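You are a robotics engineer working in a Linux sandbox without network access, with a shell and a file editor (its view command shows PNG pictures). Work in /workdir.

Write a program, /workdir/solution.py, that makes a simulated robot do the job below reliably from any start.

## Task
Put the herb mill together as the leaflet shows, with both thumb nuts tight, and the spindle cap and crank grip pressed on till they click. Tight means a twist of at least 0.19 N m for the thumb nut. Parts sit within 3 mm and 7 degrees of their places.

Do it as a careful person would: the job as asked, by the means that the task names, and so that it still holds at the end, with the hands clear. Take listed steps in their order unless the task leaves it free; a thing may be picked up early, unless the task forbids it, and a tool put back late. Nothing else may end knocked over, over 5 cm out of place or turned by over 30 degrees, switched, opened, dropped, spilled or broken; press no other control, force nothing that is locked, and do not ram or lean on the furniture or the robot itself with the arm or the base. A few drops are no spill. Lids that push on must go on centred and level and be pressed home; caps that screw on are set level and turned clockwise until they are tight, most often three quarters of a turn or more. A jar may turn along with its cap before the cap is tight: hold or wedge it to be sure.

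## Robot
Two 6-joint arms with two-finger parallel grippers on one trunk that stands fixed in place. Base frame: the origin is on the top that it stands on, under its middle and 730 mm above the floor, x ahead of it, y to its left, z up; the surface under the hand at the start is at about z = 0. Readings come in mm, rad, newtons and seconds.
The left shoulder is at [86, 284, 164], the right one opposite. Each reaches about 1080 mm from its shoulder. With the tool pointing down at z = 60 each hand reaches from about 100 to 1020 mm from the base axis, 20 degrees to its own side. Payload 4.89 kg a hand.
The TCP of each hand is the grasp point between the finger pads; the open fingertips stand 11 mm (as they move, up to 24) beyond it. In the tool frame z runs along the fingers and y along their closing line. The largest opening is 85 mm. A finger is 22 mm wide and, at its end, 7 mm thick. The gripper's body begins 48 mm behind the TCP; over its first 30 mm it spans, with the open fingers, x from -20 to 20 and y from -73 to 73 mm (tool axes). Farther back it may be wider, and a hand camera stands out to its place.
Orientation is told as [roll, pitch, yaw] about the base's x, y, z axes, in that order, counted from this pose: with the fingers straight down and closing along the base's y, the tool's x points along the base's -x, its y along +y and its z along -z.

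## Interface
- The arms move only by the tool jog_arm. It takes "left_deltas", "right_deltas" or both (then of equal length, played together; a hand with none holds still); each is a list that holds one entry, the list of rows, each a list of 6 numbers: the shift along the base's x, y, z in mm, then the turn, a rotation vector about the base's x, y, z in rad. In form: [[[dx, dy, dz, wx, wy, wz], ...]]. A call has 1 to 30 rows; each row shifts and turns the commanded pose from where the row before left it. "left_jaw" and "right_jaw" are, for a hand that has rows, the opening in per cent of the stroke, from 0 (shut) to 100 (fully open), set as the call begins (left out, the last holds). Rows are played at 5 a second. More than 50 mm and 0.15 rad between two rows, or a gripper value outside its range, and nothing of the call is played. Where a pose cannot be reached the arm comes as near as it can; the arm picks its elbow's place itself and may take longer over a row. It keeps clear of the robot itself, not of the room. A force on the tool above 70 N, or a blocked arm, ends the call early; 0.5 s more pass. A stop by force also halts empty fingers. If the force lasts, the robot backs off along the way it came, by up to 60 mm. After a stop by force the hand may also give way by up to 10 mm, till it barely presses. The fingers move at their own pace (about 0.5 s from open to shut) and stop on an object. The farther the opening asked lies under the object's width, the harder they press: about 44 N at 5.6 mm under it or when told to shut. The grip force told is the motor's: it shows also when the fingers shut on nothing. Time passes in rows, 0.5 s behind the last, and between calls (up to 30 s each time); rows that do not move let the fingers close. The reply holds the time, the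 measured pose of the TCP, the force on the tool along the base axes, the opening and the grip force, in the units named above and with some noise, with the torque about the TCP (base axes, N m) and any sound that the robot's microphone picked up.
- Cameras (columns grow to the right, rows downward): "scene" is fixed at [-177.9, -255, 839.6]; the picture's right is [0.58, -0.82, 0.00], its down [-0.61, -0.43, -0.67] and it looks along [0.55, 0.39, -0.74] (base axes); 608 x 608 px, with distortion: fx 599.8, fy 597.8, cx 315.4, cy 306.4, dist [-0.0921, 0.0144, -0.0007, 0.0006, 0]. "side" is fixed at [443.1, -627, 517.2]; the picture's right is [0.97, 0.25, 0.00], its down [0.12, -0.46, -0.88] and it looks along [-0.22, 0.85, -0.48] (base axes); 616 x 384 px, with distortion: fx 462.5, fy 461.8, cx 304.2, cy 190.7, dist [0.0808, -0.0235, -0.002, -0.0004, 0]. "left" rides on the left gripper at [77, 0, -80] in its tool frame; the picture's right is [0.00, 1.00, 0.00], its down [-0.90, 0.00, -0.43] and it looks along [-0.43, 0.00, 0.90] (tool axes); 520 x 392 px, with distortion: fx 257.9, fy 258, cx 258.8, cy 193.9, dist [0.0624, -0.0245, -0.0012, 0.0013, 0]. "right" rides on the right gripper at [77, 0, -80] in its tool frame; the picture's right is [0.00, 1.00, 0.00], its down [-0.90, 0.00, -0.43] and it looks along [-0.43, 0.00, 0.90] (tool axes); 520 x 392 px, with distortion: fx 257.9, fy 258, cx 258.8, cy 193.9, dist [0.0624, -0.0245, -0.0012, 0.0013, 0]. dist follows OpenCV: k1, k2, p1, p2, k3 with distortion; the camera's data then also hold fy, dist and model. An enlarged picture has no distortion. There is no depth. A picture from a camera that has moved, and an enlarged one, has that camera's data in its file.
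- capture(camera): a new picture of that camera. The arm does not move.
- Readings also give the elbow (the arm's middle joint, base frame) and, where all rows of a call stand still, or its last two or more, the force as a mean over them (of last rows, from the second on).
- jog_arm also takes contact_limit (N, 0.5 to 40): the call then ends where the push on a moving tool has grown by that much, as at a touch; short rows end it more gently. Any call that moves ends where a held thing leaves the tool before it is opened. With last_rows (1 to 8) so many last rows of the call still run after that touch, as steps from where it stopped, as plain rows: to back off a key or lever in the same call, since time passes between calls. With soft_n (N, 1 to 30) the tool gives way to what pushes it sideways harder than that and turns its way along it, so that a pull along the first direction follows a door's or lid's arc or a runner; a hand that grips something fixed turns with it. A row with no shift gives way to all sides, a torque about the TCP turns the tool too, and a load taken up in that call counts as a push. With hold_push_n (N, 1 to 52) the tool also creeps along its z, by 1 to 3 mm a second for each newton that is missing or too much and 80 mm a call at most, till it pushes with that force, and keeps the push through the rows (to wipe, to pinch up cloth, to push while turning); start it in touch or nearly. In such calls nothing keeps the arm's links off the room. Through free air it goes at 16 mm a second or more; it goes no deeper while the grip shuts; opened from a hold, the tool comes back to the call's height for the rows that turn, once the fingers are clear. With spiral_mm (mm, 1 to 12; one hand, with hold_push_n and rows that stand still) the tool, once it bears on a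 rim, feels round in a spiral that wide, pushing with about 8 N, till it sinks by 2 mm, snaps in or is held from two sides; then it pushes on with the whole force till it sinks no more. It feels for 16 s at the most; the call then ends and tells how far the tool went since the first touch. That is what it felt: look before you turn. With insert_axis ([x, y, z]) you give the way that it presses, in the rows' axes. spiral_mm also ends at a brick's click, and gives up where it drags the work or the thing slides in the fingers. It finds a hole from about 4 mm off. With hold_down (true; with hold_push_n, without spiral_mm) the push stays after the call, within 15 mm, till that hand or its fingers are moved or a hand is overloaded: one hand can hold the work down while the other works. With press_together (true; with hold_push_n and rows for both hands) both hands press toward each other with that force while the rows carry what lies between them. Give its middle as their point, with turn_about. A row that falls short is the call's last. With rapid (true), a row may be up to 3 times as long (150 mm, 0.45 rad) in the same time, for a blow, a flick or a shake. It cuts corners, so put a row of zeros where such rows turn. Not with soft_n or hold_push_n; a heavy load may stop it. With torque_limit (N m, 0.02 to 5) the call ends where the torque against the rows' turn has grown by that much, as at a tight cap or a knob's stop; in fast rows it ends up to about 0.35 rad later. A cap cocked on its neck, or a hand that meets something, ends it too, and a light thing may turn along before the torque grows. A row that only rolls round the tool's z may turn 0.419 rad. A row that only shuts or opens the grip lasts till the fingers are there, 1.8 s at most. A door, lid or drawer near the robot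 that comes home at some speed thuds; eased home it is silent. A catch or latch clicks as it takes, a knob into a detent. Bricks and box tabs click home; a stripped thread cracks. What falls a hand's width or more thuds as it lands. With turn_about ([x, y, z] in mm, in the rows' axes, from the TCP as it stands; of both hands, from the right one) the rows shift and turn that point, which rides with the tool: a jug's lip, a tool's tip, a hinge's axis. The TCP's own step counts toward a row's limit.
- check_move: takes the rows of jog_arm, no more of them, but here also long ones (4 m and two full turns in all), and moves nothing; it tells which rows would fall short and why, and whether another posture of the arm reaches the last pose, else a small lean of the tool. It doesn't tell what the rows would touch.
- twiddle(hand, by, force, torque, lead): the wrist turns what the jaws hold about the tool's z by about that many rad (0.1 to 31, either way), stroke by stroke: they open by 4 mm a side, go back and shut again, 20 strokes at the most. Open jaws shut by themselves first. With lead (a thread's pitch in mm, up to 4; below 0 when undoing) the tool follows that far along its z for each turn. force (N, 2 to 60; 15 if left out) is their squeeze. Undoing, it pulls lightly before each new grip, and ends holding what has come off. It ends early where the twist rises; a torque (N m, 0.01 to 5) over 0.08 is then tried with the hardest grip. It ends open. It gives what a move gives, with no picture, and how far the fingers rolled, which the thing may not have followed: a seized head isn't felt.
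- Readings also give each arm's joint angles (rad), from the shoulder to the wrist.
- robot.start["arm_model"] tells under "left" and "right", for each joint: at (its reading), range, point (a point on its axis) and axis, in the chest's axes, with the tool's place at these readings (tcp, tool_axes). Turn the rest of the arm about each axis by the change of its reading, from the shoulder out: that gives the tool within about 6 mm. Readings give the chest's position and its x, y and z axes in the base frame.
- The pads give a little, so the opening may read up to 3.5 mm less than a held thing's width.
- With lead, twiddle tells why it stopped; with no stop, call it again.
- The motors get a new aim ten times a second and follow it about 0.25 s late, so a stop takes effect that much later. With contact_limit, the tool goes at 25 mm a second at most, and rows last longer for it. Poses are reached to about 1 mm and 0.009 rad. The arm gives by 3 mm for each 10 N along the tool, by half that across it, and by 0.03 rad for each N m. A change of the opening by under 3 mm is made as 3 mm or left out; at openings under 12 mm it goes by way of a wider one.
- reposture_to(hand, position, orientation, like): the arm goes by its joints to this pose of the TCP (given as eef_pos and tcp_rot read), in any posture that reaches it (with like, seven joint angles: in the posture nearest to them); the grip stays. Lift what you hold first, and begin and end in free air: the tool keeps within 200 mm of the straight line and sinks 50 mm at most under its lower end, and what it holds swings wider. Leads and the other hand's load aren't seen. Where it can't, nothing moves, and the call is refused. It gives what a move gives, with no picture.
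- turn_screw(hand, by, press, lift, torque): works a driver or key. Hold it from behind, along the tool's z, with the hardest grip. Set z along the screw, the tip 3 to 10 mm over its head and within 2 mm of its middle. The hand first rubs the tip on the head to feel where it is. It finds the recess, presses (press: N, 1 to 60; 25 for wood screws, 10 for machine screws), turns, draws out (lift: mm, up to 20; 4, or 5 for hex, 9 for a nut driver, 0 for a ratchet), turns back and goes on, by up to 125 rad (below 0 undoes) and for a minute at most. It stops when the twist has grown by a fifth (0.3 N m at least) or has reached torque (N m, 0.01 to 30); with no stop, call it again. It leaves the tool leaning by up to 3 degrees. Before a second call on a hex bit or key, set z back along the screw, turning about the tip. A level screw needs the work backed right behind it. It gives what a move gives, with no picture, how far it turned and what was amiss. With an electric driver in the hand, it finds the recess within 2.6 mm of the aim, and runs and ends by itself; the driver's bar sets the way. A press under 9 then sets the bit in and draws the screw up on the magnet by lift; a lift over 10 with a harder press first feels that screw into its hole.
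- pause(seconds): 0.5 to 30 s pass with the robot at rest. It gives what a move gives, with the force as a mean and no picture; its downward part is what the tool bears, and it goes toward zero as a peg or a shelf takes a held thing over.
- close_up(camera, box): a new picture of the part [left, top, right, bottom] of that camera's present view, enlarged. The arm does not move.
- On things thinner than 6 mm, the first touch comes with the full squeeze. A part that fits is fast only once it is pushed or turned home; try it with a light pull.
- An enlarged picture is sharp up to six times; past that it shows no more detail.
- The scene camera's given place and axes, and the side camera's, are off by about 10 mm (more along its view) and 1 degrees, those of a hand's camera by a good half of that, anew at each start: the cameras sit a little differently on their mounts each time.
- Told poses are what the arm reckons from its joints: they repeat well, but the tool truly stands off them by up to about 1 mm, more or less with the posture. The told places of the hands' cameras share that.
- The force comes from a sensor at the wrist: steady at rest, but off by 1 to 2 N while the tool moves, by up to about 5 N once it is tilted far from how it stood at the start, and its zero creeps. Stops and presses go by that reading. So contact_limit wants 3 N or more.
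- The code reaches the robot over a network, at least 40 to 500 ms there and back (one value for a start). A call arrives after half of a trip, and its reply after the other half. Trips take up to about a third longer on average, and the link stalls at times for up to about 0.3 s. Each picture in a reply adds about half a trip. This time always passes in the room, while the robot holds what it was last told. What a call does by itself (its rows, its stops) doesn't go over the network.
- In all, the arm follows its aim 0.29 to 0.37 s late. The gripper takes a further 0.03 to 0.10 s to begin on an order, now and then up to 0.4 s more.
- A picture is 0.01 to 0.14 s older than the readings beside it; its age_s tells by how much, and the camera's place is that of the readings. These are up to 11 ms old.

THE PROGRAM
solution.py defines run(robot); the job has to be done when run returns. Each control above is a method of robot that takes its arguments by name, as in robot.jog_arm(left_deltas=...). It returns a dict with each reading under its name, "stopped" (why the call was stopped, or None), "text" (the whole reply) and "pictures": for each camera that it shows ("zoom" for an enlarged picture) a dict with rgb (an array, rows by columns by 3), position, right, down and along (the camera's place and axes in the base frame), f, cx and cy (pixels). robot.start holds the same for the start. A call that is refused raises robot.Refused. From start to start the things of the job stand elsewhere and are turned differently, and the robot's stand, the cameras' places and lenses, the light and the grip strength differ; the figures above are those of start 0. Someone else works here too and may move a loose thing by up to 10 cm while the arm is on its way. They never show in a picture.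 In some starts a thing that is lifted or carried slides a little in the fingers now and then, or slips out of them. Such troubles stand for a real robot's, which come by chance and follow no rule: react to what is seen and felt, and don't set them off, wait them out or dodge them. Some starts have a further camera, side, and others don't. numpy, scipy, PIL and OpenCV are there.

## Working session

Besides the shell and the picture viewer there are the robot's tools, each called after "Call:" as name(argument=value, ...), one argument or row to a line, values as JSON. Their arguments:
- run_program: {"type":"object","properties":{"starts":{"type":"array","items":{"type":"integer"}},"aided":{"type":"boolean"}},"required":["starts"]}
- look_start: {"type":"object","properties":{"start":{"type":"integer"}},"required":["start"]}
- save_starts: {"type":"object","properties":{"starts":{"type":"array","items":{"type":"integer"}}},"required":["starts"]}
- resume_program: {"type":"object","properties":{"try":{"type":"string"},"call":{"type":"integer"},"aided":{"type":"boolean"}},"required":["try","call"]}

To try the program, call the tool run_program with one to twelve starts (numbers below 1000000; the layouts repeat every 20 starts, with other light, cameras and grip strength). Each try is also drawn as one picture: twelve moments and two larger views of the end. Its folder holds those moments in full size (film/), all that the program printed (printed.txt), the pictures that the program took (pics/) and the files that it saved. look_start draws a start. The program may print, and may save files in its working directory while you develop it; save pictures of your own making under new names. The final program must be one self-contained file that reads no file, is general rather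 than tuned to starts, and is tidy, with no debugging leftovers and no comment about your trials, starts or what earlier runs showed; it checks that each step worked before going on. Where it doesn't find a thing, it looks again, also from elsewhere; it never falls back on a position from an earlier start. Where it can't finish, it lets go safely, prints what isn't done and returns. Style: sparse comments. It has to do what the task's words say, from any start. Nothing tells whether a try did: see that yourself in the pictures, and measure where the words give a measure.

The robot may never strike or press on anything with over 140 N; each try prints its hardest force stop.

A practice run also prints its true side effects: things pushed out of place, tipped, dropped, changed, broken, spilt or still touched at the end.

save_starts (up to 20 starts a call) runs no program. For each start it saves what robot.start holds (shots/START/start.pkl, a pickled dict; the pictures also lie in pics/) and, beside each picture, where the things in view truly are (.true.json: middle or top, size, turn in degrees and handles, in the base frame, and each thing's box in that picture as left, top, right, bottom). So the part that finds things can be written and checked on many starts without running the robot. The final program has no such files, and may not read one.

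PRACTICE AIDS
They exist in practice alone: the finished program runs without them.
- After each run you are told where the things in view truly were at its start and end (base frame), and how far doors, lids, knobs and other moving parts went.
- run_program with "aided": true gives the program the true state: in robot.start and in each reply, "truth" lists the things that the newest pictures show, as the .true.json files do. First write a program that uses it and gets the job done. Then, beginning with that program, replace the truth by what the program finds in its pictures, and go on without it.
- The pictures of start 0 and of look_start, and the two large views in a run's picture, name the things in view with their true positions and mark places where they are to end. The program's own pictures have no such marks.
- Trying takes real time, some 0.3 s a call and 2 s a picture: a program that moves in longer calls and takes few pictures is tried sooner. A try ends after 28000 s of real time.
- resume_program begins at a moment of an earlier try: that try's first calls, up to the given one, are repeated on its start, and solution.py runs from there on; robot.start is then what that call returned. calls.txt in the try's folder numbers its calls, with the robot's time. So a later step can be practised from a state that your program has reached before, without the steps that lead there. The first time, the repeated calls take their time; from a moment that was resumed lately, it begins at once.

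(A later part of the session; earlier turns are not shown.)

Call:
run_program(
  starts=[160,161,162,163,164,165,166,167,168,169],
)

```text
start 160: the program ran to its end; ended at 1008 s after 617 calls; force stops 0; side effects: none; picture: runs/055_start160/film.png
truly, at the start (base frame, mm): mill housing middle [415.0, 122.0, 52.0], turned 97.0 degrees; catch drawer middle [384.0, 435.0, 19.0], turned -140.0 degrees; spindle middle [361.0, 318.0, 59.0], turned -70.0 degrees; burr spring middle [189.0, 124.0, 6.0], turned -82.0 degrees; cone burr middle [192.0, 310.0, 10.0], turned -35.0 degrees; ring burr middle [286.0, 198.0, 15.0], turned -81.0 degrees; hopper middle [459.0, -94.0, 21.0], turned -87.0 degrees; crank middle [254.0, -58.0, 10.0], turned -81.0 degrees; thumb nut middle [222.0, 39.0, 11.0], turned -29.0 degrees; thumb nut middle [327.0, -8.0, 11.0], turned 119.0 degrees; spindle cap middle [184.0, -60.0, 8.0], turned 179.0 degrees; crank grip middle [243.0, -139.0, 16.0], turned 57.0 degrees; leaflet middle [613.0, 169.0, 133.0], turned -91.0 degrees; spindle stand middle [361.0, 318.0, 15.0], turned -70.0 degrees; cornflower tea packet middle [460.0, -222.0, 10.0], turned -90.0 degrees; marigold tea packet middle [360.0, -222.0, 10.0], turned -90.0 degrees
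truly, at the end (base frame, mm): mill housing middle [368.0, 90.0, 52.0], turned 96.0 degrees; catch drawer middle [373.0, 91.0, 29.0], turned 96.0 degrees; spindle middle [356.0, 89.0, 103.0], turned -84.0 degrees; cone burr middle [356.0, 88.0, 88.0], turned -48.0 degrees; ring burr middle [356.0, 88.0, 75.0], turned -74.0 degrees; hopper middle [356.0, 89.0, 111.0], turned -84.0 degrees; crank middle [352.0, 124.0, 144.0], turned 96.0 degrees; thumb nut middle [349.0, 150.0, 105.0], turned -47.0 degrees; thumb nut middle [362.0, 27.0, 105.0], turned 73.0 degrees; spindle cap middle [356.0, 90.0, 156.0], turned -175.0 degrees; crank grip middle [349.0, 160.0, 153.0], turned 63.0 degrees; cream mailer back wall middle [413.0, -490.0, 2.0], turned to -0.0 degrees (shut 90.0, open 0.0); cream mailer middle [327.0, -490.0, 2.0], turned -90.0 degrees; cream mailer left back ear middle [411.0, -375.0, 2.0], turned to 0.0 degrees (shut 90.0, open 0.0); cream mailer lid middle [496.0, -490.0, 2.0], turned to -0.0 degrees (shut 90.0, open 0.0); cream mailer right back ear middle [411.0, -605.0, 2.0], turned to 0.0 degrees (shut 90.0, open 0.0)
truly, parts that move: cream mailer back wall turns from 90 (shut) to 0 (open) degrees: -0 at the start, -0 to -0 on the way, -0 at the end; cream mailer left back ear turns from 90 (shut) to 0 (open) degrees: 0 at the start, 0 to 0 on the way, 0 at the end; cream mailer lid turns from 90 (shut) to 0 (open) degrees: -0 at the start, -0 to -0 on the way, -0 at the end; cream mailer left inner wall turns from 90 (shut) to 0 (open) degrees: 0 at the start, 0 to 0 on the way, 0 at the end; cream mailer left wall top turns from 90 (shut) to 0 (open) degrees: 0 at the start, 0 to 0 on the way, 0 at the end; cream mailer right back ear turns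 from 90 (shut) to 0 (open) degrees: 0 at the start, 0 to 0 on the way, 0 at the end
The nut took a twist of 0.34 N m.
The nut took a twist of 0.32 N m.
The herb mill is together.

start 161: the program ran to its end; ended at 1316 s after 769 calls; force stops 0; side effects: none; picture: runs/055_start161/film.png
truly, at the start (base frame, mm): mill housing middle [403.0, 105.0, 52.0], turned -153.0 degrees; catch drawer middle [363.0, 389.0, 19.0], turned -97.0 degrees; spindle middle [427.0, 273.0, 59.0], turned -111.0 degrees; burr spring middle [199.0, 95.0, 6.0], turned 28.0 degrees; cone burr middle [484.0, 371.0, 10.0], turned 135.0 degrees; ring burr middle [148.0, 287.0, 15.0], turned -17.0 degrees; hopper middle [342.0, -85.0, 21.0], turned 145.0 degrees; crank middle [189.0, 19.0, 10.0], turned 101.0 degrees; thumb nut middle [361.0, -190.0, 11.0], turned 9.0 degrees; spindle cap middle [483.0, -103.0, 8.0], turned 54.0 degrees; crank grip middle [566.0, -166.0, 16.0], turned -122.0 degrees; leaflet middle [625.0, 81.0, 133.0], turned -92.0 degrees; spindle stand middle [427.0, 273.0, 15.0], turned -111.0 degrees; cornflower tea packet middle [460.0, -272.0, 10.0], turned -90.0 degrees; marigold tea packet middle [360.0, -272.0, 10.0], turned -90.0 degrees; lavender tea packet middle [260.0, -272.0, 10.0], turned -90.0 degrees
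truly, at the end (base frame, mm): mill housing middle [403.0, 104.0, 52.0], turned -153.0 degrees; catch drawer middle [401.0, 109.0, 29.0], turned -153.0 degrees; spindle middle [409.0, 93.0, 103.0], turned -151.0 degrees; burr spring middle [409.0, 93.0, 72.0], turned 16.0 degrees; cone burr middle [409.0, 93.0, 88.0], turned 127.0 degrees; ring burr middle [409.0, 93.0, 75.0], turned -20.0 degrees; hopper middle [410.0, 93.0, 111.0], turned -153.0 degrees; crank middle [379.0, 76.0, 144.0], turned -151.0 degrees; thumb nut middle [354.0, 65.0, 105.0], turned 25.0 degrees; thumb nut middle [464.0, 121.0, 105.0], turned 106.0 degrees; spindle cap middle [409.0, 92.0, 156.0], turned 52.0 degrees; crank grip middle [347.0, 58.0, 153.0], turned -168.0 degrees; cream mailer left back ear middle [411.0, -425.0, 2.0], turned to 0.0 degrees (shut 90.0, open 0.0); cream mailer back wall middle [412.0, -540.0, 2.0], turned to -0.0 degrees (shut 90.0, open 0.0); cream mailer middle [327.0, -540.0, 2.0], turned -90.0 degrees; cream mailer left outer wall middle [327.0, -418.0, 2.0], turned to -0.0 degrees (shut 90.0, open 0.0)
truly, parts that move: cream mailer left back ear turns from 90 (shut) to 0 (open) degrees: 0 at the start, 0 to 0 on the way, 0 at the end; cream mailer back wall turns from 90 (shut) to 0 (open) degrees: -0 at the start, -0 to -0 on the way, -0 at the end; cream mailer left outer wall turns from 90 (shut) to 0 (open) degrees: -0 at the start, -0 to -0 on the way, -0 at the end; cream mailer left wall top turns from 90 (shut) to 0 (open) degrees: 0 at the start, 0 to 0 on the way, 0 at the end; cream mailer left lid wing turns from 90 (shut) to 0 (open) degrees: 0 at the start, 0 to 0 on the way, 0 at the end; cream mailer left inner wall turns from 90 (shut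) to 0 (open) degrees: 0 at the start, 0 to 0 on the way, 0 at the end
Trying again: the drawer is no longer where it was
The nut took a twist of 0.31 N m.
The nut took a twist of 0.32 N m.
The herb mill is together.

start 162: the program ran to its end; ended at 1080 s after 634 calls; force stops 0; side effects: none; picture: runs/055_start162/film.png
truly, at the start (base frame, mm): mill housing middle [274.0, 108.0, 52.0], turned 27.0 degrees; catch drawer middle [311.0, 356.0, 19.0], turned -116.0 degrees; spindle middle [428.0, 149.0, 59.0], turned -101.0 degrees; burr spring middle [479.0, 423.0, 6.0], turned -150.0 degrees; cone burr middle [294.0, -55.0, 10.0], turned 125.0 degrees; ring burr middle [386.0, 257.0, 15.0], turned 75.0 degrees; hopper middle [443.0, -77.0, 21.0], turned 92.0 degrees; crank middle [154.0, -112.0, 10.0], turned 85.0 degrees; thumb nut middle [312.0, 245.0, 11.0], turned 164.0 degrees; thumb nut middle [378.0, -96.0, 11.0], turned -107.0 degrees; spindle cap middle [103.0, -31.0, 8.0], turned -46.0 degrees; crank grip middle [458.0, 38.0, 16.0], turned -54.0 degrees; leaflet middle [628.0, 100.0, 133.0], turned -90.0 degrees; spindle stand middle [428.0, 149.0, 15.0], turned -101.0 degrees; cornflower tea packet middle [460.0, -272.0, 10.0], turned -90.0 degrees; marigold tea packet middle [360.0, -272.0, 10.0], turned -90.0 degrees
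truly, at the end (base frame, mm): mill housing middle [297.0, 72.0, 52.0], turned 27.0 degrees; catch drawer middle [300.0, 68.0, 29.0], turned 27.0 degrees; spindle middle [292.0, 83.0, 103.0], turned -64.0 degrees; burr spring middle [291.0, 84.0, 72.0], turned -148.0 degrees; cone burr middle [291.0, 83.0, 88.0], turned 128.0 degrees; ring burr middle [291.0, 84.0, 75.0], turned 70.0 degrees; hopper middle [291.0, 83.0, 111.0], turned 27.0 degrees; crank middle [323.0, 99.0, 144.0], turned 26.0 degrees; thumb nut middle [347.0, 111.0, 105.0], turned 138.0 degrees; thumb nut middle [236.0, 56.0, 105.0], turned -134.0 degrees; spindle cap middle [292.0, 84.0, 156.0], turned -94.0 degrees; crank grip middle [356.0, 115.0, 153.0], turned -56.0 degrees; cream mailer left back ear middle [411.0, -425.0, 2.0], turned to 0.0 degrees (shut 90.0, open 0.0); cream mailer back wall middle [412.0, -540.0, 2.0], turned to -0.0 degrees (shut 90.0, open 0.0); cream mailer middle [327.0, -540.0, 2.0], turned -90.0 degrees; cream mailer left outer wall middle [327.0, -418.0, 2.0], turned to -0.0 degrees (shut 90.0, open 0.0)
truly, parts that move: cream mailer left back ear turns from 90 (shut) to 0 (open) degrees: 0 at the start, 0 to 0 on the way, 0 at the end; cream mailer left outer wall turns from 90 (shut) to 0 (open) degrees: -0 at the start, -0 to -0 on the way, -0 at the end; cream mailer left wall top turns from 90 (shut) to 0 (open) degrees: 0 at the start, 0 to 0 on the way, 0 at the end; cream mailer left lid wing turns from 90 (shut) to 0 (open) degrees: 0 at the start, 0 to 0 on the way, 0 at the end; cream mailer back wall turns from 90 (shut) to 0 (open) degrees: -0 at the start, -0 to -0 on the way, -0 at the end; cream mailer left inner wall turns from 90 (shut) to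 0 (open) degrees: 0 at the start, 0 to 0 on the way, 0 at the end
The nut took a twist of 0.33 N m.
The nut took a twist of 0.35 N m.
The herb mill is together.

start 163: the program ran to its end; ended at 1236 s after 743 calls; force stops 0; side effects: none; picture: runs/055_start163/film.png
truly, at the start (base frame, mm): mill housing middle [223.0, 192.0, 52.0], turned -113.0 degrees; catch drawer middle [218.0, 417.0, 19.0], turned -151.0 degrees; spindle middle [375.0, 211.0, 59.0], turned -59.0 degrees; burr spring middle [134.0, 64.0, 6.0], turned 173.0 degrees; cone burr middle [54.0, 283.0, 10.0], turned -97.0 degrees; ring burr middle [372.0, 321.0, 15.0], turned 95.0 degrees; hopper middle [352.0, -139.0, 21.0], turned -86.0 degrees; crank middle [271.0, -71.0, 10.0], turned 64.0 degrees; thumb nut middle [201.0, 7.0, 11.0], turned 23.0 degrees; thumb nut middle [78.0, 82.0, 11.0], turned 19.0 degrees; spindle cap middle [252.0, -146.0, 8.0], turned -156.0 degrees; crank grip middle [131.0, -117.0, 16.0], turned 121.0 degrees; leaflet middle [534.0, 115.0, 133.0], turned -90.0 degrees; spindle stand middle [375.0, 211.0, 15.0], turned -59.0 degrees; cornflower tea packet middle [360.0, -272.0, 10.0], turned -90.0 degrees; marigold tea packet middle [260.0, -272.0, 10.0], turned -90.0 degrees
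truly, at the end (base frame, mm): mill housing middle [289.0, 38.0, 52.0], turned -117.0 degrees; catch drawer middle [285.0, 41.0, 29.0], turned -117.0 degrees; spindle middle [301.0, 32.0, 103.0], turned -27.0 degrees; burr spring middle [301.0, 33.0, 72.0], turned -179.0 degrees; cone burr middle [301.0, 33.0, 88.0], turned -46.0 degrees; ring burr middle [301.0, 33.0, 75.0], turned 98.0 degrees; hopper middle [301.0, 33.0, 111.0], turned -116.0 degrees; crank middle [285.0, 1.0, 144.0], turned -117.0 degrees; thumb nut middle [328.0, 88.0, 105.0], turned -13.0 degrees; thumb nut middle [273.0, -23.0, 105.0], turned 89.0 degrees; spindle cap middle [301.0, 32.0, 156.0], turned -153.0 degrees; crank grip middle [269.0, -31.0, 153.0], turned 125.0 degrees; leaflet middle [580.0, -540.0, 148.0], turned -90.0 degrees; cream mailer left lid wing middle [397.0, -437.0, 2.0], turned to 0.0 degrees (shut 90.0, open 0.0); cream mailer lid middle [396.0, -540.0, 2.0], turned to -0.0 degrees (shut 90.0, open 0.0); cream mailer left back ear middle [311.0, -425.0, 2.0], turned to 0.0 degrees (shut 90.0, open 0.0)
truly, parts that move: cream mailer left lid wing turns from 90 (shut) to 0 (open) degrees: 0 at the start, 0 to 0 on the way, 0 at the end; cream mailer lid turns from 90 (shut) to 0 (open) degrees: -0 at the start, -0 to -0 on the way, -0 at the end; cream mailer left back ear turns from 90 (shut) to 0 (open) degrees: 0 at the start, 0 to 0 on the way, 0 at the end; cream mailer left inner wall turns from 90 (shut) to 0 (open) degrees: 0 at the start, 0 to 0 on the way, 0 at the end
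Trying again: it is not yet as it should be
Trying again: it is not yet as it should be
The nut took a twist of 0.33 N m.
The nut took a twist of 0.38 N m.
The herb mill is together.

start 164: the program ran to its end; ended at 1572 s after 759 calls; force stops 0; side effects: none; picture: runs/055_start164/film.png
truly, at the start (base frame, mm): mill housing middle [370.0, 254.0, 52.0], turned 90.0 degrees; catch drawer middle [194.0, 344.0, 19.0], turned 171.0 degrees; spindle middle [376.0, 433.0, 59.0], turned -109.0 degrees; burr spring middle [275.0, 370.0, 6.0], turned -177.0 degrees; cone burr middle [199.0, 536.0, 10.0], turned -130.0 degrees; ring burr middle [452.0, 550.0, 15.0], turned -79.0 degrees; hopper middle [370.0, -7.0, 21.0], turned -96.0 degrees; thumb nut middle [235.0, 217.0, 11.0], turned 178.0 degrees; thumb nut middle [480.0, 14.0, 11.0], turned -174.0 degrees; spindle cap middle [319.0, 138.0, 8.0], turned -114.0 degrees; crank grip middle [76.0, 192.0, 16.0], turned -105.0 degrees; leaflet middle [577.0, 288.0, 133.0], turned -88.0 degrees; spindle stand middle [376.0, 433.0, 15.0], turned -109.0 degrees; cornflower tea packet middle [410.0, -122.0, 10.0], turned -90.0 degrees; marigold tea packet middle [310.0, -122.0, 10.0], turned -90.0 degrees; leaflet middle [631.0, -390.0, 148.0], turned -90.0 degrees
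truly, at the end (base frame, mm): mill housing middle [323.0, 199.0, 52.0], turned 97.0 degrees; catch drawer middle [328.0, 200.0, 29.0], turned 97.0 degrees; spindle middle [311.0, 198.0, 103.0], turned -82.0 degrees; burr spring middle [311.0, 198.0, 72.0], turned -164.0 degrees; cone burr middle [311.0, 198.0, 88.0], turned -163.0 degrees; ring burr middle [311.0, 198.0, 75.0], turned -71.0 degrees; hopper middle [311.0, 198.0, 111.0], turned -83.0 degrees; crank middle [306.0, 233.0, 143.0], turned 98.0 degrees; thumb nut middle [318.0, 136.0, 105.0], turned -157.0 degrees; thumb nut middle [303.0, 259.0, 105.0], turned 171.0 degrees; spindle cap middle [310.0, 199.0, 156.0], turned -108.0 degrees; crank grip middle [301.0, 269.0, 153.0], turned -99.0 degrees; cream mailer right back ear middle [361.0, -505.0, 2.0], turned to 0.0 degrees (shut 90.0, open 0.0); cream mailer right lid wing middle [447.0, -493.0, 2.0], turned to 0.0 degrees (shut 90.0, open 0.0); cream mailer back wall middle [363.0, -390.0, 2.0], turned to -0.0 degrees (shut 90.0, open 0.0); cream mailer lid middle [446.0, -390.0, 2.0], turned to -0.0 degrees (shut 90.0, open 0.0)
truly, parts that move: cream mailer back wall turns from 90 (shut) to 0 (open) degrees: -0 at the start, -0 to -0 on the way, -0 at the end; cream mailer lid turns from 90 (shut) to 0 (open) degrees: -0 at the start, -0 to -0 on the way, -0 at the end; cream mailer tuck flap turns from 90 (shut) to 0 (open) degrees: -0 at the start, -0 to -0 on the way, -0 at the end; cream mailer left inner wall turns from 90 (shut) to 0 (open) degrees: 0 at the start, 0 to 0 on the way, 0 at the end; cream mailer left back ear turns from 90 (shut) to 0 (open) degrees: 0 at the start, 0 to 0 on the way, 0 at the end; cream mailer right back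 ear turns from 90 (shut) to 0 (open) degrees: 0 at the start, 0 to 0 on the way, 0 at the end; cream mailer right lid wing turns from 90 (shut) to 0 (open) degrees: 0 at the start, 0 to 0 on the way, 0 at the end; cream mailer right outer wall turns from 90 (shut) to 0 (open) degrees: -0 at the start, -0 to -0 on the way, -0 at the end
The nut took a twist of 0.32 N m.
The nut took a twist of 0.31 N m.
The herb mill is together.

start 165: the program ran to its end; ended at 988 s after 606 calls; force stops 0; side effects: none; picture: runs/055_start165/film.png
truly, at the start (base frame, mm): mill housing middle [378.0, 100.0, 52.0], turned -90.0 degrees; catch drawer middle [142.0, 242.0, 19.0], turned -144.0 degrees; spindle middle [453.0, 248.0, 59.0], turned -82.0 degrees; burr spring middle [344.0, 233.0, 6.0], turned -52.0 degrees; cone burr middle [190.0, 99.0, 10.0], turned 39.0 degrees; ring burr middle [368.0, 294.0, 15.0], turned 40.0 degrees; hopper middle [411.0, -81.0, 21.0], turned 91.0 degrees; crank middle [204.0, -63.0, 10.0], turned -41.0 degrees; thumb nut middle [331.0, -209.0, 11.0], turned 149.0 degrees; thumb nut middle [229.0, 185.0, 11.0], turned 87.0 degrees; spindle cap middle [303.0, -27.0, 8.0], turned 68.0 degrees; crank grip middle [226.0, 43.0, 16.0], turned -145.0 degrees; spindle stand middle [453.0, 248.0, 15.0], turned -82.0 degrees; leaflet middle [623.0, 39.0, 133.0], turned -88.0 degrees; marigold tea packet middle [360.0, -272.0, 10.0], turned -90.0 degrees
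truly, at the end (base frame, mm): mill housing middle [377.0, 100.0, 52.0], turned -90.0 degrees; catch drawer middle [371.0, 99.0, 29.0], turned -90.0 degrees; spindle middle [389.0, 99.0, 103.0], turned -91.0 degrees; burr spring middle [389.0, 99.0, 72.0], turned -53.0 degrees; cone burr middle [389.0, 100.0, 88.0], turned 40.0 degrees; ring burr middle [389.0, 100.0, 75.0], turned 40.0 degrees; hopper middle [389.0, 100.0, 111.0], turned 90.0 degrees; crank middle [389.0, 65.0, 144.0], turned -91.0 degrees; thumb nut middle [389.0, 38.0, 105.0], turned 128.0 degrees; thumb nut middle [390.0, 162.0, 105.0], turned 67.0 degrees; spindle cap middle [389.0, 99.0, 156.0], turned 68.0 degrees; crank grip middle [388.0, 28.0, 153.0], turned -145.0 degrees; cream mailer left back ear middle [411.0, -425.0, 2.0], turned to 0.0 degrees (shut 90.0, open 0.0); cream mailer back wall middle [412.0, -540.0, 2.0], turned to -0.0 degrees (shut 90.0, open 0.0); cream mailer middle [327.0, -540.0, 2.0], turned -90.0 degrees; cream mailer left outer wall middle [327.0, -418.0, 2.0], turned to -0.0 degrees (shut 90.0, open 0.0)
truly, parts that move: cream mailer left back ear turns from 90 (shut) to 0 (open) degrees: 0 at the start, 0 to 0 on the way, 0 at the end; cream mailer back wall turns from 90 (shut) to 0 (open) degrees: -0 at the start, -0 to -0 on the way, -0 at the end; cream mailer left outer wall turns from 90 (shut) to 0 (open) degrees: -0 at the start, -0 to -0 on the way, -0 at the end; cream mailer left inner wall turns from 90 (shut) to 0 (open) degrees: 0 at the start, 0 to 0 on the way, 0 at the end
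Trying again: the drawer is no longer where it was
The nut took a twist of 0.32 N m.
The nut took a twist of 0.35 N m.
The herb mill is together.

start 166: the program ran to its end; ended at 1213 s after 674 calls; force stops 0; side effects: none; picture: runs/055_start166/film.png
truly, at the start (base frame, mm): mill housing middle [343.0, 179.0, 52.0], turned -94.0 degrees; catch drawer middle [387.0, 441.0, 19.0], turned 18.0 degrees; spindle middle [364.0, 327.0, 59.0], turned -62.0 degrees; burr spring middle [233.0, 117.0, 6.0], turned -133.0 degrees; cone burr middle [236.0, 213.0, 10.0], turned 178.0 degrees; ring burr middle [130.0, 154.0, 15.0], turned 84.0 degrees; hopper middle [409.0, -2.0, 21.0], turned -88.0 degrees; crank middle [132.0, -25.0, 10.0], turned -116.0 degrees; thumb nut middle [463.0, 187.0, 11.0], turned 20.0 degrees; thumb nut middle [204.0, -3.0, 11.0], turned -53.0 degrees; spindle cap middle [255.0, 14.0, 8.0], turned 52.0 degrees; crank grip middle [501.0, -159.0, 16.0], turned 109.0 degrees; leaflet middle [619.0, 168.0, 133.0], turned -87.0 degrees; cornflower tea packet middle [460.0, -222.0, 10.0], turned -90.0 degrees; spindle stand middle [364.0, 327.0, 15.0], turned -62.0 degrees; marigold tea packet middle [360.0, -222.0, 10.0], turned -90.0 degrees
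truly, at the end (base frame, mm): mill housing middle [344.0, 180.0, 52.0], turned -94.0 degrees; catch drawer middle [338.0, 180.0, 29.0], turned -94.0 degrees; spindle middle [356.0, 179.0, 103.0], turned -94.0 degrees; burr spring middle [357.0, 179.0, 72.0], turned -146.0 degrees; cone burr middle [356.0, 179.0, 88.0], turned 157.0 degrees; ring burr middle [356.0, 179.0, 75.0], turned 81.0 degrees; hopper middle [357.0, 179.0, 111.0], turned -94.0 degrees; crank middle [354.0, 144.0, 144.0], turned -94.0 degrees; thumb nut middle [361.0, 241.0, 105.0], turned -25.0 degrees; thumb nut middle [352.0, 117.0, 105.0], turned -101.0 degrees; spindle cap middle [357.0, 178.0, 156.0], turned 48.0 degrees; crank grip middle [351.0, 107.0, 153.0], turned 104.0 degrees; cream mailer back wall middle [412.0, -490.0, 2.0], turned to -0.0 degrees (shut 90.0, open 0.0); cream mailer middle [327.0, -490.0, 2.0], turned -90.0 degrees; cream mailer lid middle [496.0, -490.0, 2.0], turned to -0.0 degrees (shut 90.0, open 0.0); cream mailer left back ear middle [411.0, -375.0, 2.0], turned to 0.0 degrees (shut 90.0, open 0.0)
truly, parts that move: cream mailer back wall turns from 90 (shut) to 0 (open) degrees: -0 at the start, -0 to -0 on the way, -0 at the end; cream mailer lid turns from 90 (shut) to 0 (open) degrees: -0 at the start, -0 to -0 on the way, -0 at the end; cream mailer left back ear turns from 90 (shut) to 0 (open) degrees: 0 at the start, 0 to 0 on the way, 0 at the end; cream mailer left lid wing turns from 90 (shut) to 0 (open) degrees: 0 at the start, 0 to 0 on the way, 0 at the end; cream mailer left inner wall turns from 90 (shut) to 0 (open) degrees: 0 at the start, 0 to 0 on the way, 0 at the end
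Trying again: the ring is no longer where it was
Trying again: the drawer did not go into its opening
The nut took a twist of 0.30 N m.
The nut took a twist of 0.30 N m.
The herb mill is together.

start 167: the program ran to its end; ended at 992 s after 601 calls; force stops 0; side effects: none; picture: runs/055_start167/film.png
truly, at the start (base frame, mm): mill housing middle [340.0, 86.0, 52.0], turned -97.0 degrees; catch drawer middle [174.0, 140.0, 19.0], turned -30.0 degrees; spindle middle [435.0, 302.0, 59.0], turned -89.0 degrees; burr spring middle [281.0, 371.0, 6.0], turned 118.0 degrees; cone burr middle [92.0, 281.0, 10.0], turned -80.0 degrees; ring burr middle [401.0, 421.0, 15.0], turned -35.0 degrees; hopper middle [440.0, -139.0, 21.0], turned 76.0 degrees; crank middle [266.0, -85.0, 10.0], turned 55.0 degrees; thumb nut middle [351.0, -87.0, 11.0], turned -117.0 degrees; thumb nut middle [259.0, -174.0, 11.0], turned 51.0 degrees; spindle cap middle [169.0, -24.0, 8.0], turned 33.0 degrees; crank grip middle [341.0, -139.0, 16.0], turned 83.0 degrees; spindle stand middle [435.0, 302.0, 15.0], turned -89.0 degrees; leaflet middle [631.0, 146.0, 133.0], turned -90.0 degrees; cornflower tea packet middle [460.0, -272.0, 10.0], turned -90.0 degrees; marigold tea packet middle [360.0, -272.0, 10.0], turned -90.0 degrees
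truly, at the end (base frame, mm): mill housing middle [341.0, 87.0, 52.0], turned -97.0 degrees; catch drawer middle [335.0, 88.0, 29.0], turned -97.0 degrees; spindle middle [353.0, 84.0, 103.0], turned -98.0 degrees; burr spring middle [353.0, 85.0, 72.0], turned 126.0 degrees; cone burr middle [353.0, 85.0, 88.0], turned -27.0 degrees; ring burr middle [353.0, 85.0, 75.0], turned -27.0 degrees; hopper middle [353.0, 85.0, 111.0], turned 82.0 degrees; crank middle [348.0, 50.0, 144.0], turned -98.0 degrees; thumb nut middle [361.0, 147.0, 105.0], turned -132.0 degrees; thumb nut middle [345.0, 24.0, 105.0], turned 66.0 degrees; spindle cap middle [353.0, 83.0, 156.0], turned 41.0 degrees; crank grip middle [343.0, 14.0, 153.0], turned 91.0 degrees; cream mailer left back ear middle [411.0, -425.0, 2.0], turned to 0.0 degrees (shut 90.0, open 0.0); cream mailer back wall middle [412.0, -540.0, 2.0], turned to -0.0 degrees (shut 90.0, open 0.0); cream mailer middle [327.0, -540.0, 2.0], turned -90.0 degrees; cream mailer left outer wall middle [327.0, -418.0, 2.0], turned to -0.0 degrees (shut 90.0, open 0.0)
truly, parts that move: cream mailer left lid wing turns from 90 (shut) to 0 (open) degrees: 0 at the start, 0 to 0 on the way, 0 at the end; cream mailer lid turns from 90 (shut) to 0 (open) degrees: -0 at the start, -0 to -0 on the way, -0 at the end; cream mailer tuck flap turns from 90 (shut) to 0 (open) degrees: -0 at the start, -0 to -0 on the way, -0 at the end; cream mailer left back ear turns from 90 (shut) to 0 (open) degrees: 0 at the start, 0 to 0 on the way, 0 at the end; cream mailer back wall turns from 90 (shut) to 0 (open) degrees: -0 at the start, -0 to -0 on the way, -0 at the end; cream mailer left outer wall turns from 90 (shut) to 0 (open) degrees: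 -0 at the start, -0 to -0 on the way, -0 at the end
The nut took a twist of 0.33 N m.
The nut took a twist of 0.35 N m.
The herb mill is together.

start 168: the program ran to its end; ended at 1211 s after 717 calls; force stops 0; side effects: none; picture: runs/055_start168/film.png
truly, at the start (base frame, mm): mill housing middle [399.0, 31.0, 52.0], turned -87.0 degrees; catch drawer middle [251.0, 283.0, 19.0], turned 86.0 degrees; spindle middle [340.0, 163.0, 59.0], turned -94.0 degrees; burr spring middle [338.0, 270.0, 6.0], turned 172.0 degrees; cone burr middle [244.0, -15.0, 10.0], turned 118.0 degrees; ring burr middle [505.0, 387.0, 15.0], turned -178.0 degrees; hopper middle [566.0, -193.0, 21.0], turned -178.0 degrees; crank middle [168.0, 111.0, 10.0], turned 111.0 degrees; thumb nut middle [443.0, -110.0, 11.0], turned 15.0 degrees; thumb nut middle [258.0, 50.0, 11.0], turned -168.0 degrees; spindle cap middle [166.0, -41.0, 8.0], turned 33.0 degrees; crank grip middle [276.0, -132.0, 16.0], turned 81.0 degrees; leaflet middle [615.0, 121.0, 133.0], turned -95.0 degrees; cornflower tea packet middle [460.0, -272.0, 10.0], turned -90.0 degrees; marigold tea packet middle [360.0, -272.0, 10.0], turned -90.0 degrees; cream mailer left lid wing middle [497.0, -437.0, 2.0], turned to 0.0 degrees (shut 90.0, open 0.0)
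truly, at the end (base frame, mm): mill housing middle [398.0, 30.0, 52.0], turned -87.0 degrees; catch drawer middle [393.0, 29.0, 29.0], turned -87.0 degrees; spindle middle [411.0, 30.0, 103.0], turned -87.0 degrees; cone burr middle [411.0, 30.0, 88.0], turned -171.0 degrees; ring burr middle [411.0, 31.0, 75.0], turned -176.0 degrees; hopper middle [411.0, 30.0, 111.0], turned 93.0 degrees; crank middle [413.0, -5.0, 143.0], turned -88.0 degrees; thumb nut middle [408.0, 93.0, 105.0], turned -5.0 degrees; thumb nut middle [414.0, -31.0, 105.0], turned -53.0 degrees; spindle cap middle [411.0, 29.0, 156.0], turned 36.0 degrees; crank grip middle [415.0, -42.0, 153.0], turned 105.0 degrees; cream mailer left back ear middle [411.0, -425.0, 2.0], turned to 0.0 degrees (shut 90.0, open 0.0); cream mailer back wall middle [412.0, -540.0, 2.0], turned to -0.0 degrees (shut 90.0, open 0.0); cream mailer middle [327.0, -540.0, 2.0], turned -90.0 degrees; cream mailer left outer wall middle [327.0, -418.0, 2.0], turned to -0.0 degrees (shut 90.0, open 0.0); leaflet middle [615.0, 121.0, 133.0], turned -95.0 degrees
truly, parts that move: cream mailer left lid wing turns from 90 (shut) to 0 (open) degrees: 0 at the start, 0 to 0 on the way, 0 at the end; cream mailer left back ear turns from 90 (shut) to 0 (open) degrees: 0 at the start, 0 to 0 on the way, 0 at the end; cream mailer back wall turns from 90 (shut) to 0 (open) degrees: -0 at the start, -0 to -0 on the way, -0 at the end; cream mailer left outer wall turns from 90 (shut) to 0 (open) degrees: -0 at the start, -0 to -0 on the way, -0 at the end; cream mailer left inner wall turns from 90 (shut) to 0 (open) degrees: 0 at the start, 0 to 0 on the way, 0 at the end; cream mailer left wall top turns from 90 (shut) to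 0 (open) degrees: 0 at the start, 0 to 0 on the way, 0 at the end
The nut took a twist of 0.36 N m.
The nut took a twist of 0.37 N m.
The herb mill is together.

start 169: the program ran to its end; ended at 1069 s after 673 calls; force stops 0; side effects: none; picture: runs/055_start169/film.png
truly, at the start (base frame, mm): mill housing middle [413.0, 74.0, 52.0], turned 157.0 degrees; catch drawer middle [212.0, 394.0, 19.0], turned -45.0 degrees; spindle middle [359.0, 292.0, 59.0], turned -125.0 degrees; burr spring middle [180.0, 221.0, 6.0], turned 178.0 degrees; cone burr middle [251.0, 191.0, 10.0], turned -168.0 degrees; ring burr middle [500.0, 427.0, 15.0], turned -87.0 degrees; hopper middle [567.0, -183.0, 21.0], turned -14.0 degrees; crank middle [154.0, -155.0, 10.0], turned -160.0 degrees; thumb nut middle [371.0, -121.0, 11.0], turned 66.0 degrees; thumb nut middle [295.0, -196.0, 11.0], turned 13.0 degrees; spindle cap middle [380.0, -60.0, 8.0], turned -149.0 degrees; crank grip middle [238.0, 59.0, 16.0], turned -17.0 degrees; leaflet middle [633.0, 120.0, 133.0], turned -90.0 degrees; cornflower tea packet middle [460.0, -272.0, 10.0], turned -90.0 degrees; marigold tea packet middle [360.0, -272.0, 10.0], turned -90.0 degrees; spindle stand middle [359.0, 292.0, 15.0], turned -125.0 degrees
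truly, at the end (base frame, mm): mill housing middle [412.0, 73.0, 52.0], turned 157.0 degrees; catch drawer middle [415.0, 78.0, 29.0], turned 157.0 degrees; spindle middle [408.0, 61.0, 103.0], turned -113.0 degrees; burr spring middle [408.0, 61.0, 72.0], turned 178.0 degrees; cone burr middle [408.0, 62.0, 88.0], turned -163.0 degrees; ring burr middle [408.0, 61.0, 75.0], turned -79.0 degrees; hopper middle [408.0, 61.0, 111.0], turned -23.0 degrees; crank middle [376.0, 74.0, 144.0], turned 157.0 degrees; thumb nut middle [465.0, 37.0, 105.0], turned 52.0 degrees; thumb nut middle [350.0, 85.0, 105.0], turned 12.0 degrees; spindle cap middle [407.0, 61.0, 156.0], turned -141.0 degrees; crank grip middle [342.0, 88.0, 154.0], turned -19.0 degrees; cream mailer left back ear middle [411.0, -425.0, 2.0], turned to 0.0 degrees (shut 90.0, open 0.0); cream mailer back wall middle [412.0, -540.0, 2.0], turned to -0.0 degrees (shut 90.0, open 0.0); cream mailer middle [327.0, -540.0, 2.0], turned -90.0 degrees; cream mailer left outer wall middle [327.0, -418.0, 2.0], turned to -0.0 degrees (shut 90.0, open 0.0)
truly, parts that move: cream mailer left back ear turns from 90 (shut) to 0 (open) degrees: 0 at the start, 0 to 0 on the way, 0 at the end; cream mailer back wall turns from 90 (shut) to 0 (open) degrees: -0 at the start, -0 to -0 on the way, -0 at the end; cream mailer left outer wall turns from 90 (shut) to 0 (open) degrees: -0 at the start, -0 to -0 on the way, -0 at the end; cream mailer left lid wing turns from 90 (shut) to 0 (open) degrees: 0 at the start, 0 to 0 on the way, 0 at the end; cream mailer left inner wall turns from 90 (shut) to 0 (open) degrees: 0 at the start, 0 to 0 on the way, 0 at the end
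The nut took a twist of 0.33 N m.
The nut took a twist of 0.31 N m.
The herb mill is together.
```

```bash
cd /workdir && cp solution.py /tmp/solution_v6_plain.py && ls runs/055_start163 runs/055_start163/film; cat runs/055_start163/printed.txt; ls runs/055_start163/pics | tail -5
```

```text
runs/055_start163:
calls.txt
film
film.png
pics
printed.txt
solution.py

runs/055_start163/film:
00_0s.png
01_64s.png
02_103s.png
03_147s.png
04_213s.png
05_302s.png
06_416s.png
07_579s.png
08_805s.png
09_942s.png
10_1105s.png
11_1236s.png
Trying again: it is not yet as it should be
Trying again: it is not yet as it should be
The nut took a twist of 0.33 N m.
The nut took a twist of 0.38 N m.
The herb mill is together.
794_zoom.png
795_zoom.json
795_zoom.png
796_zoom.json
796_zoom.png
```

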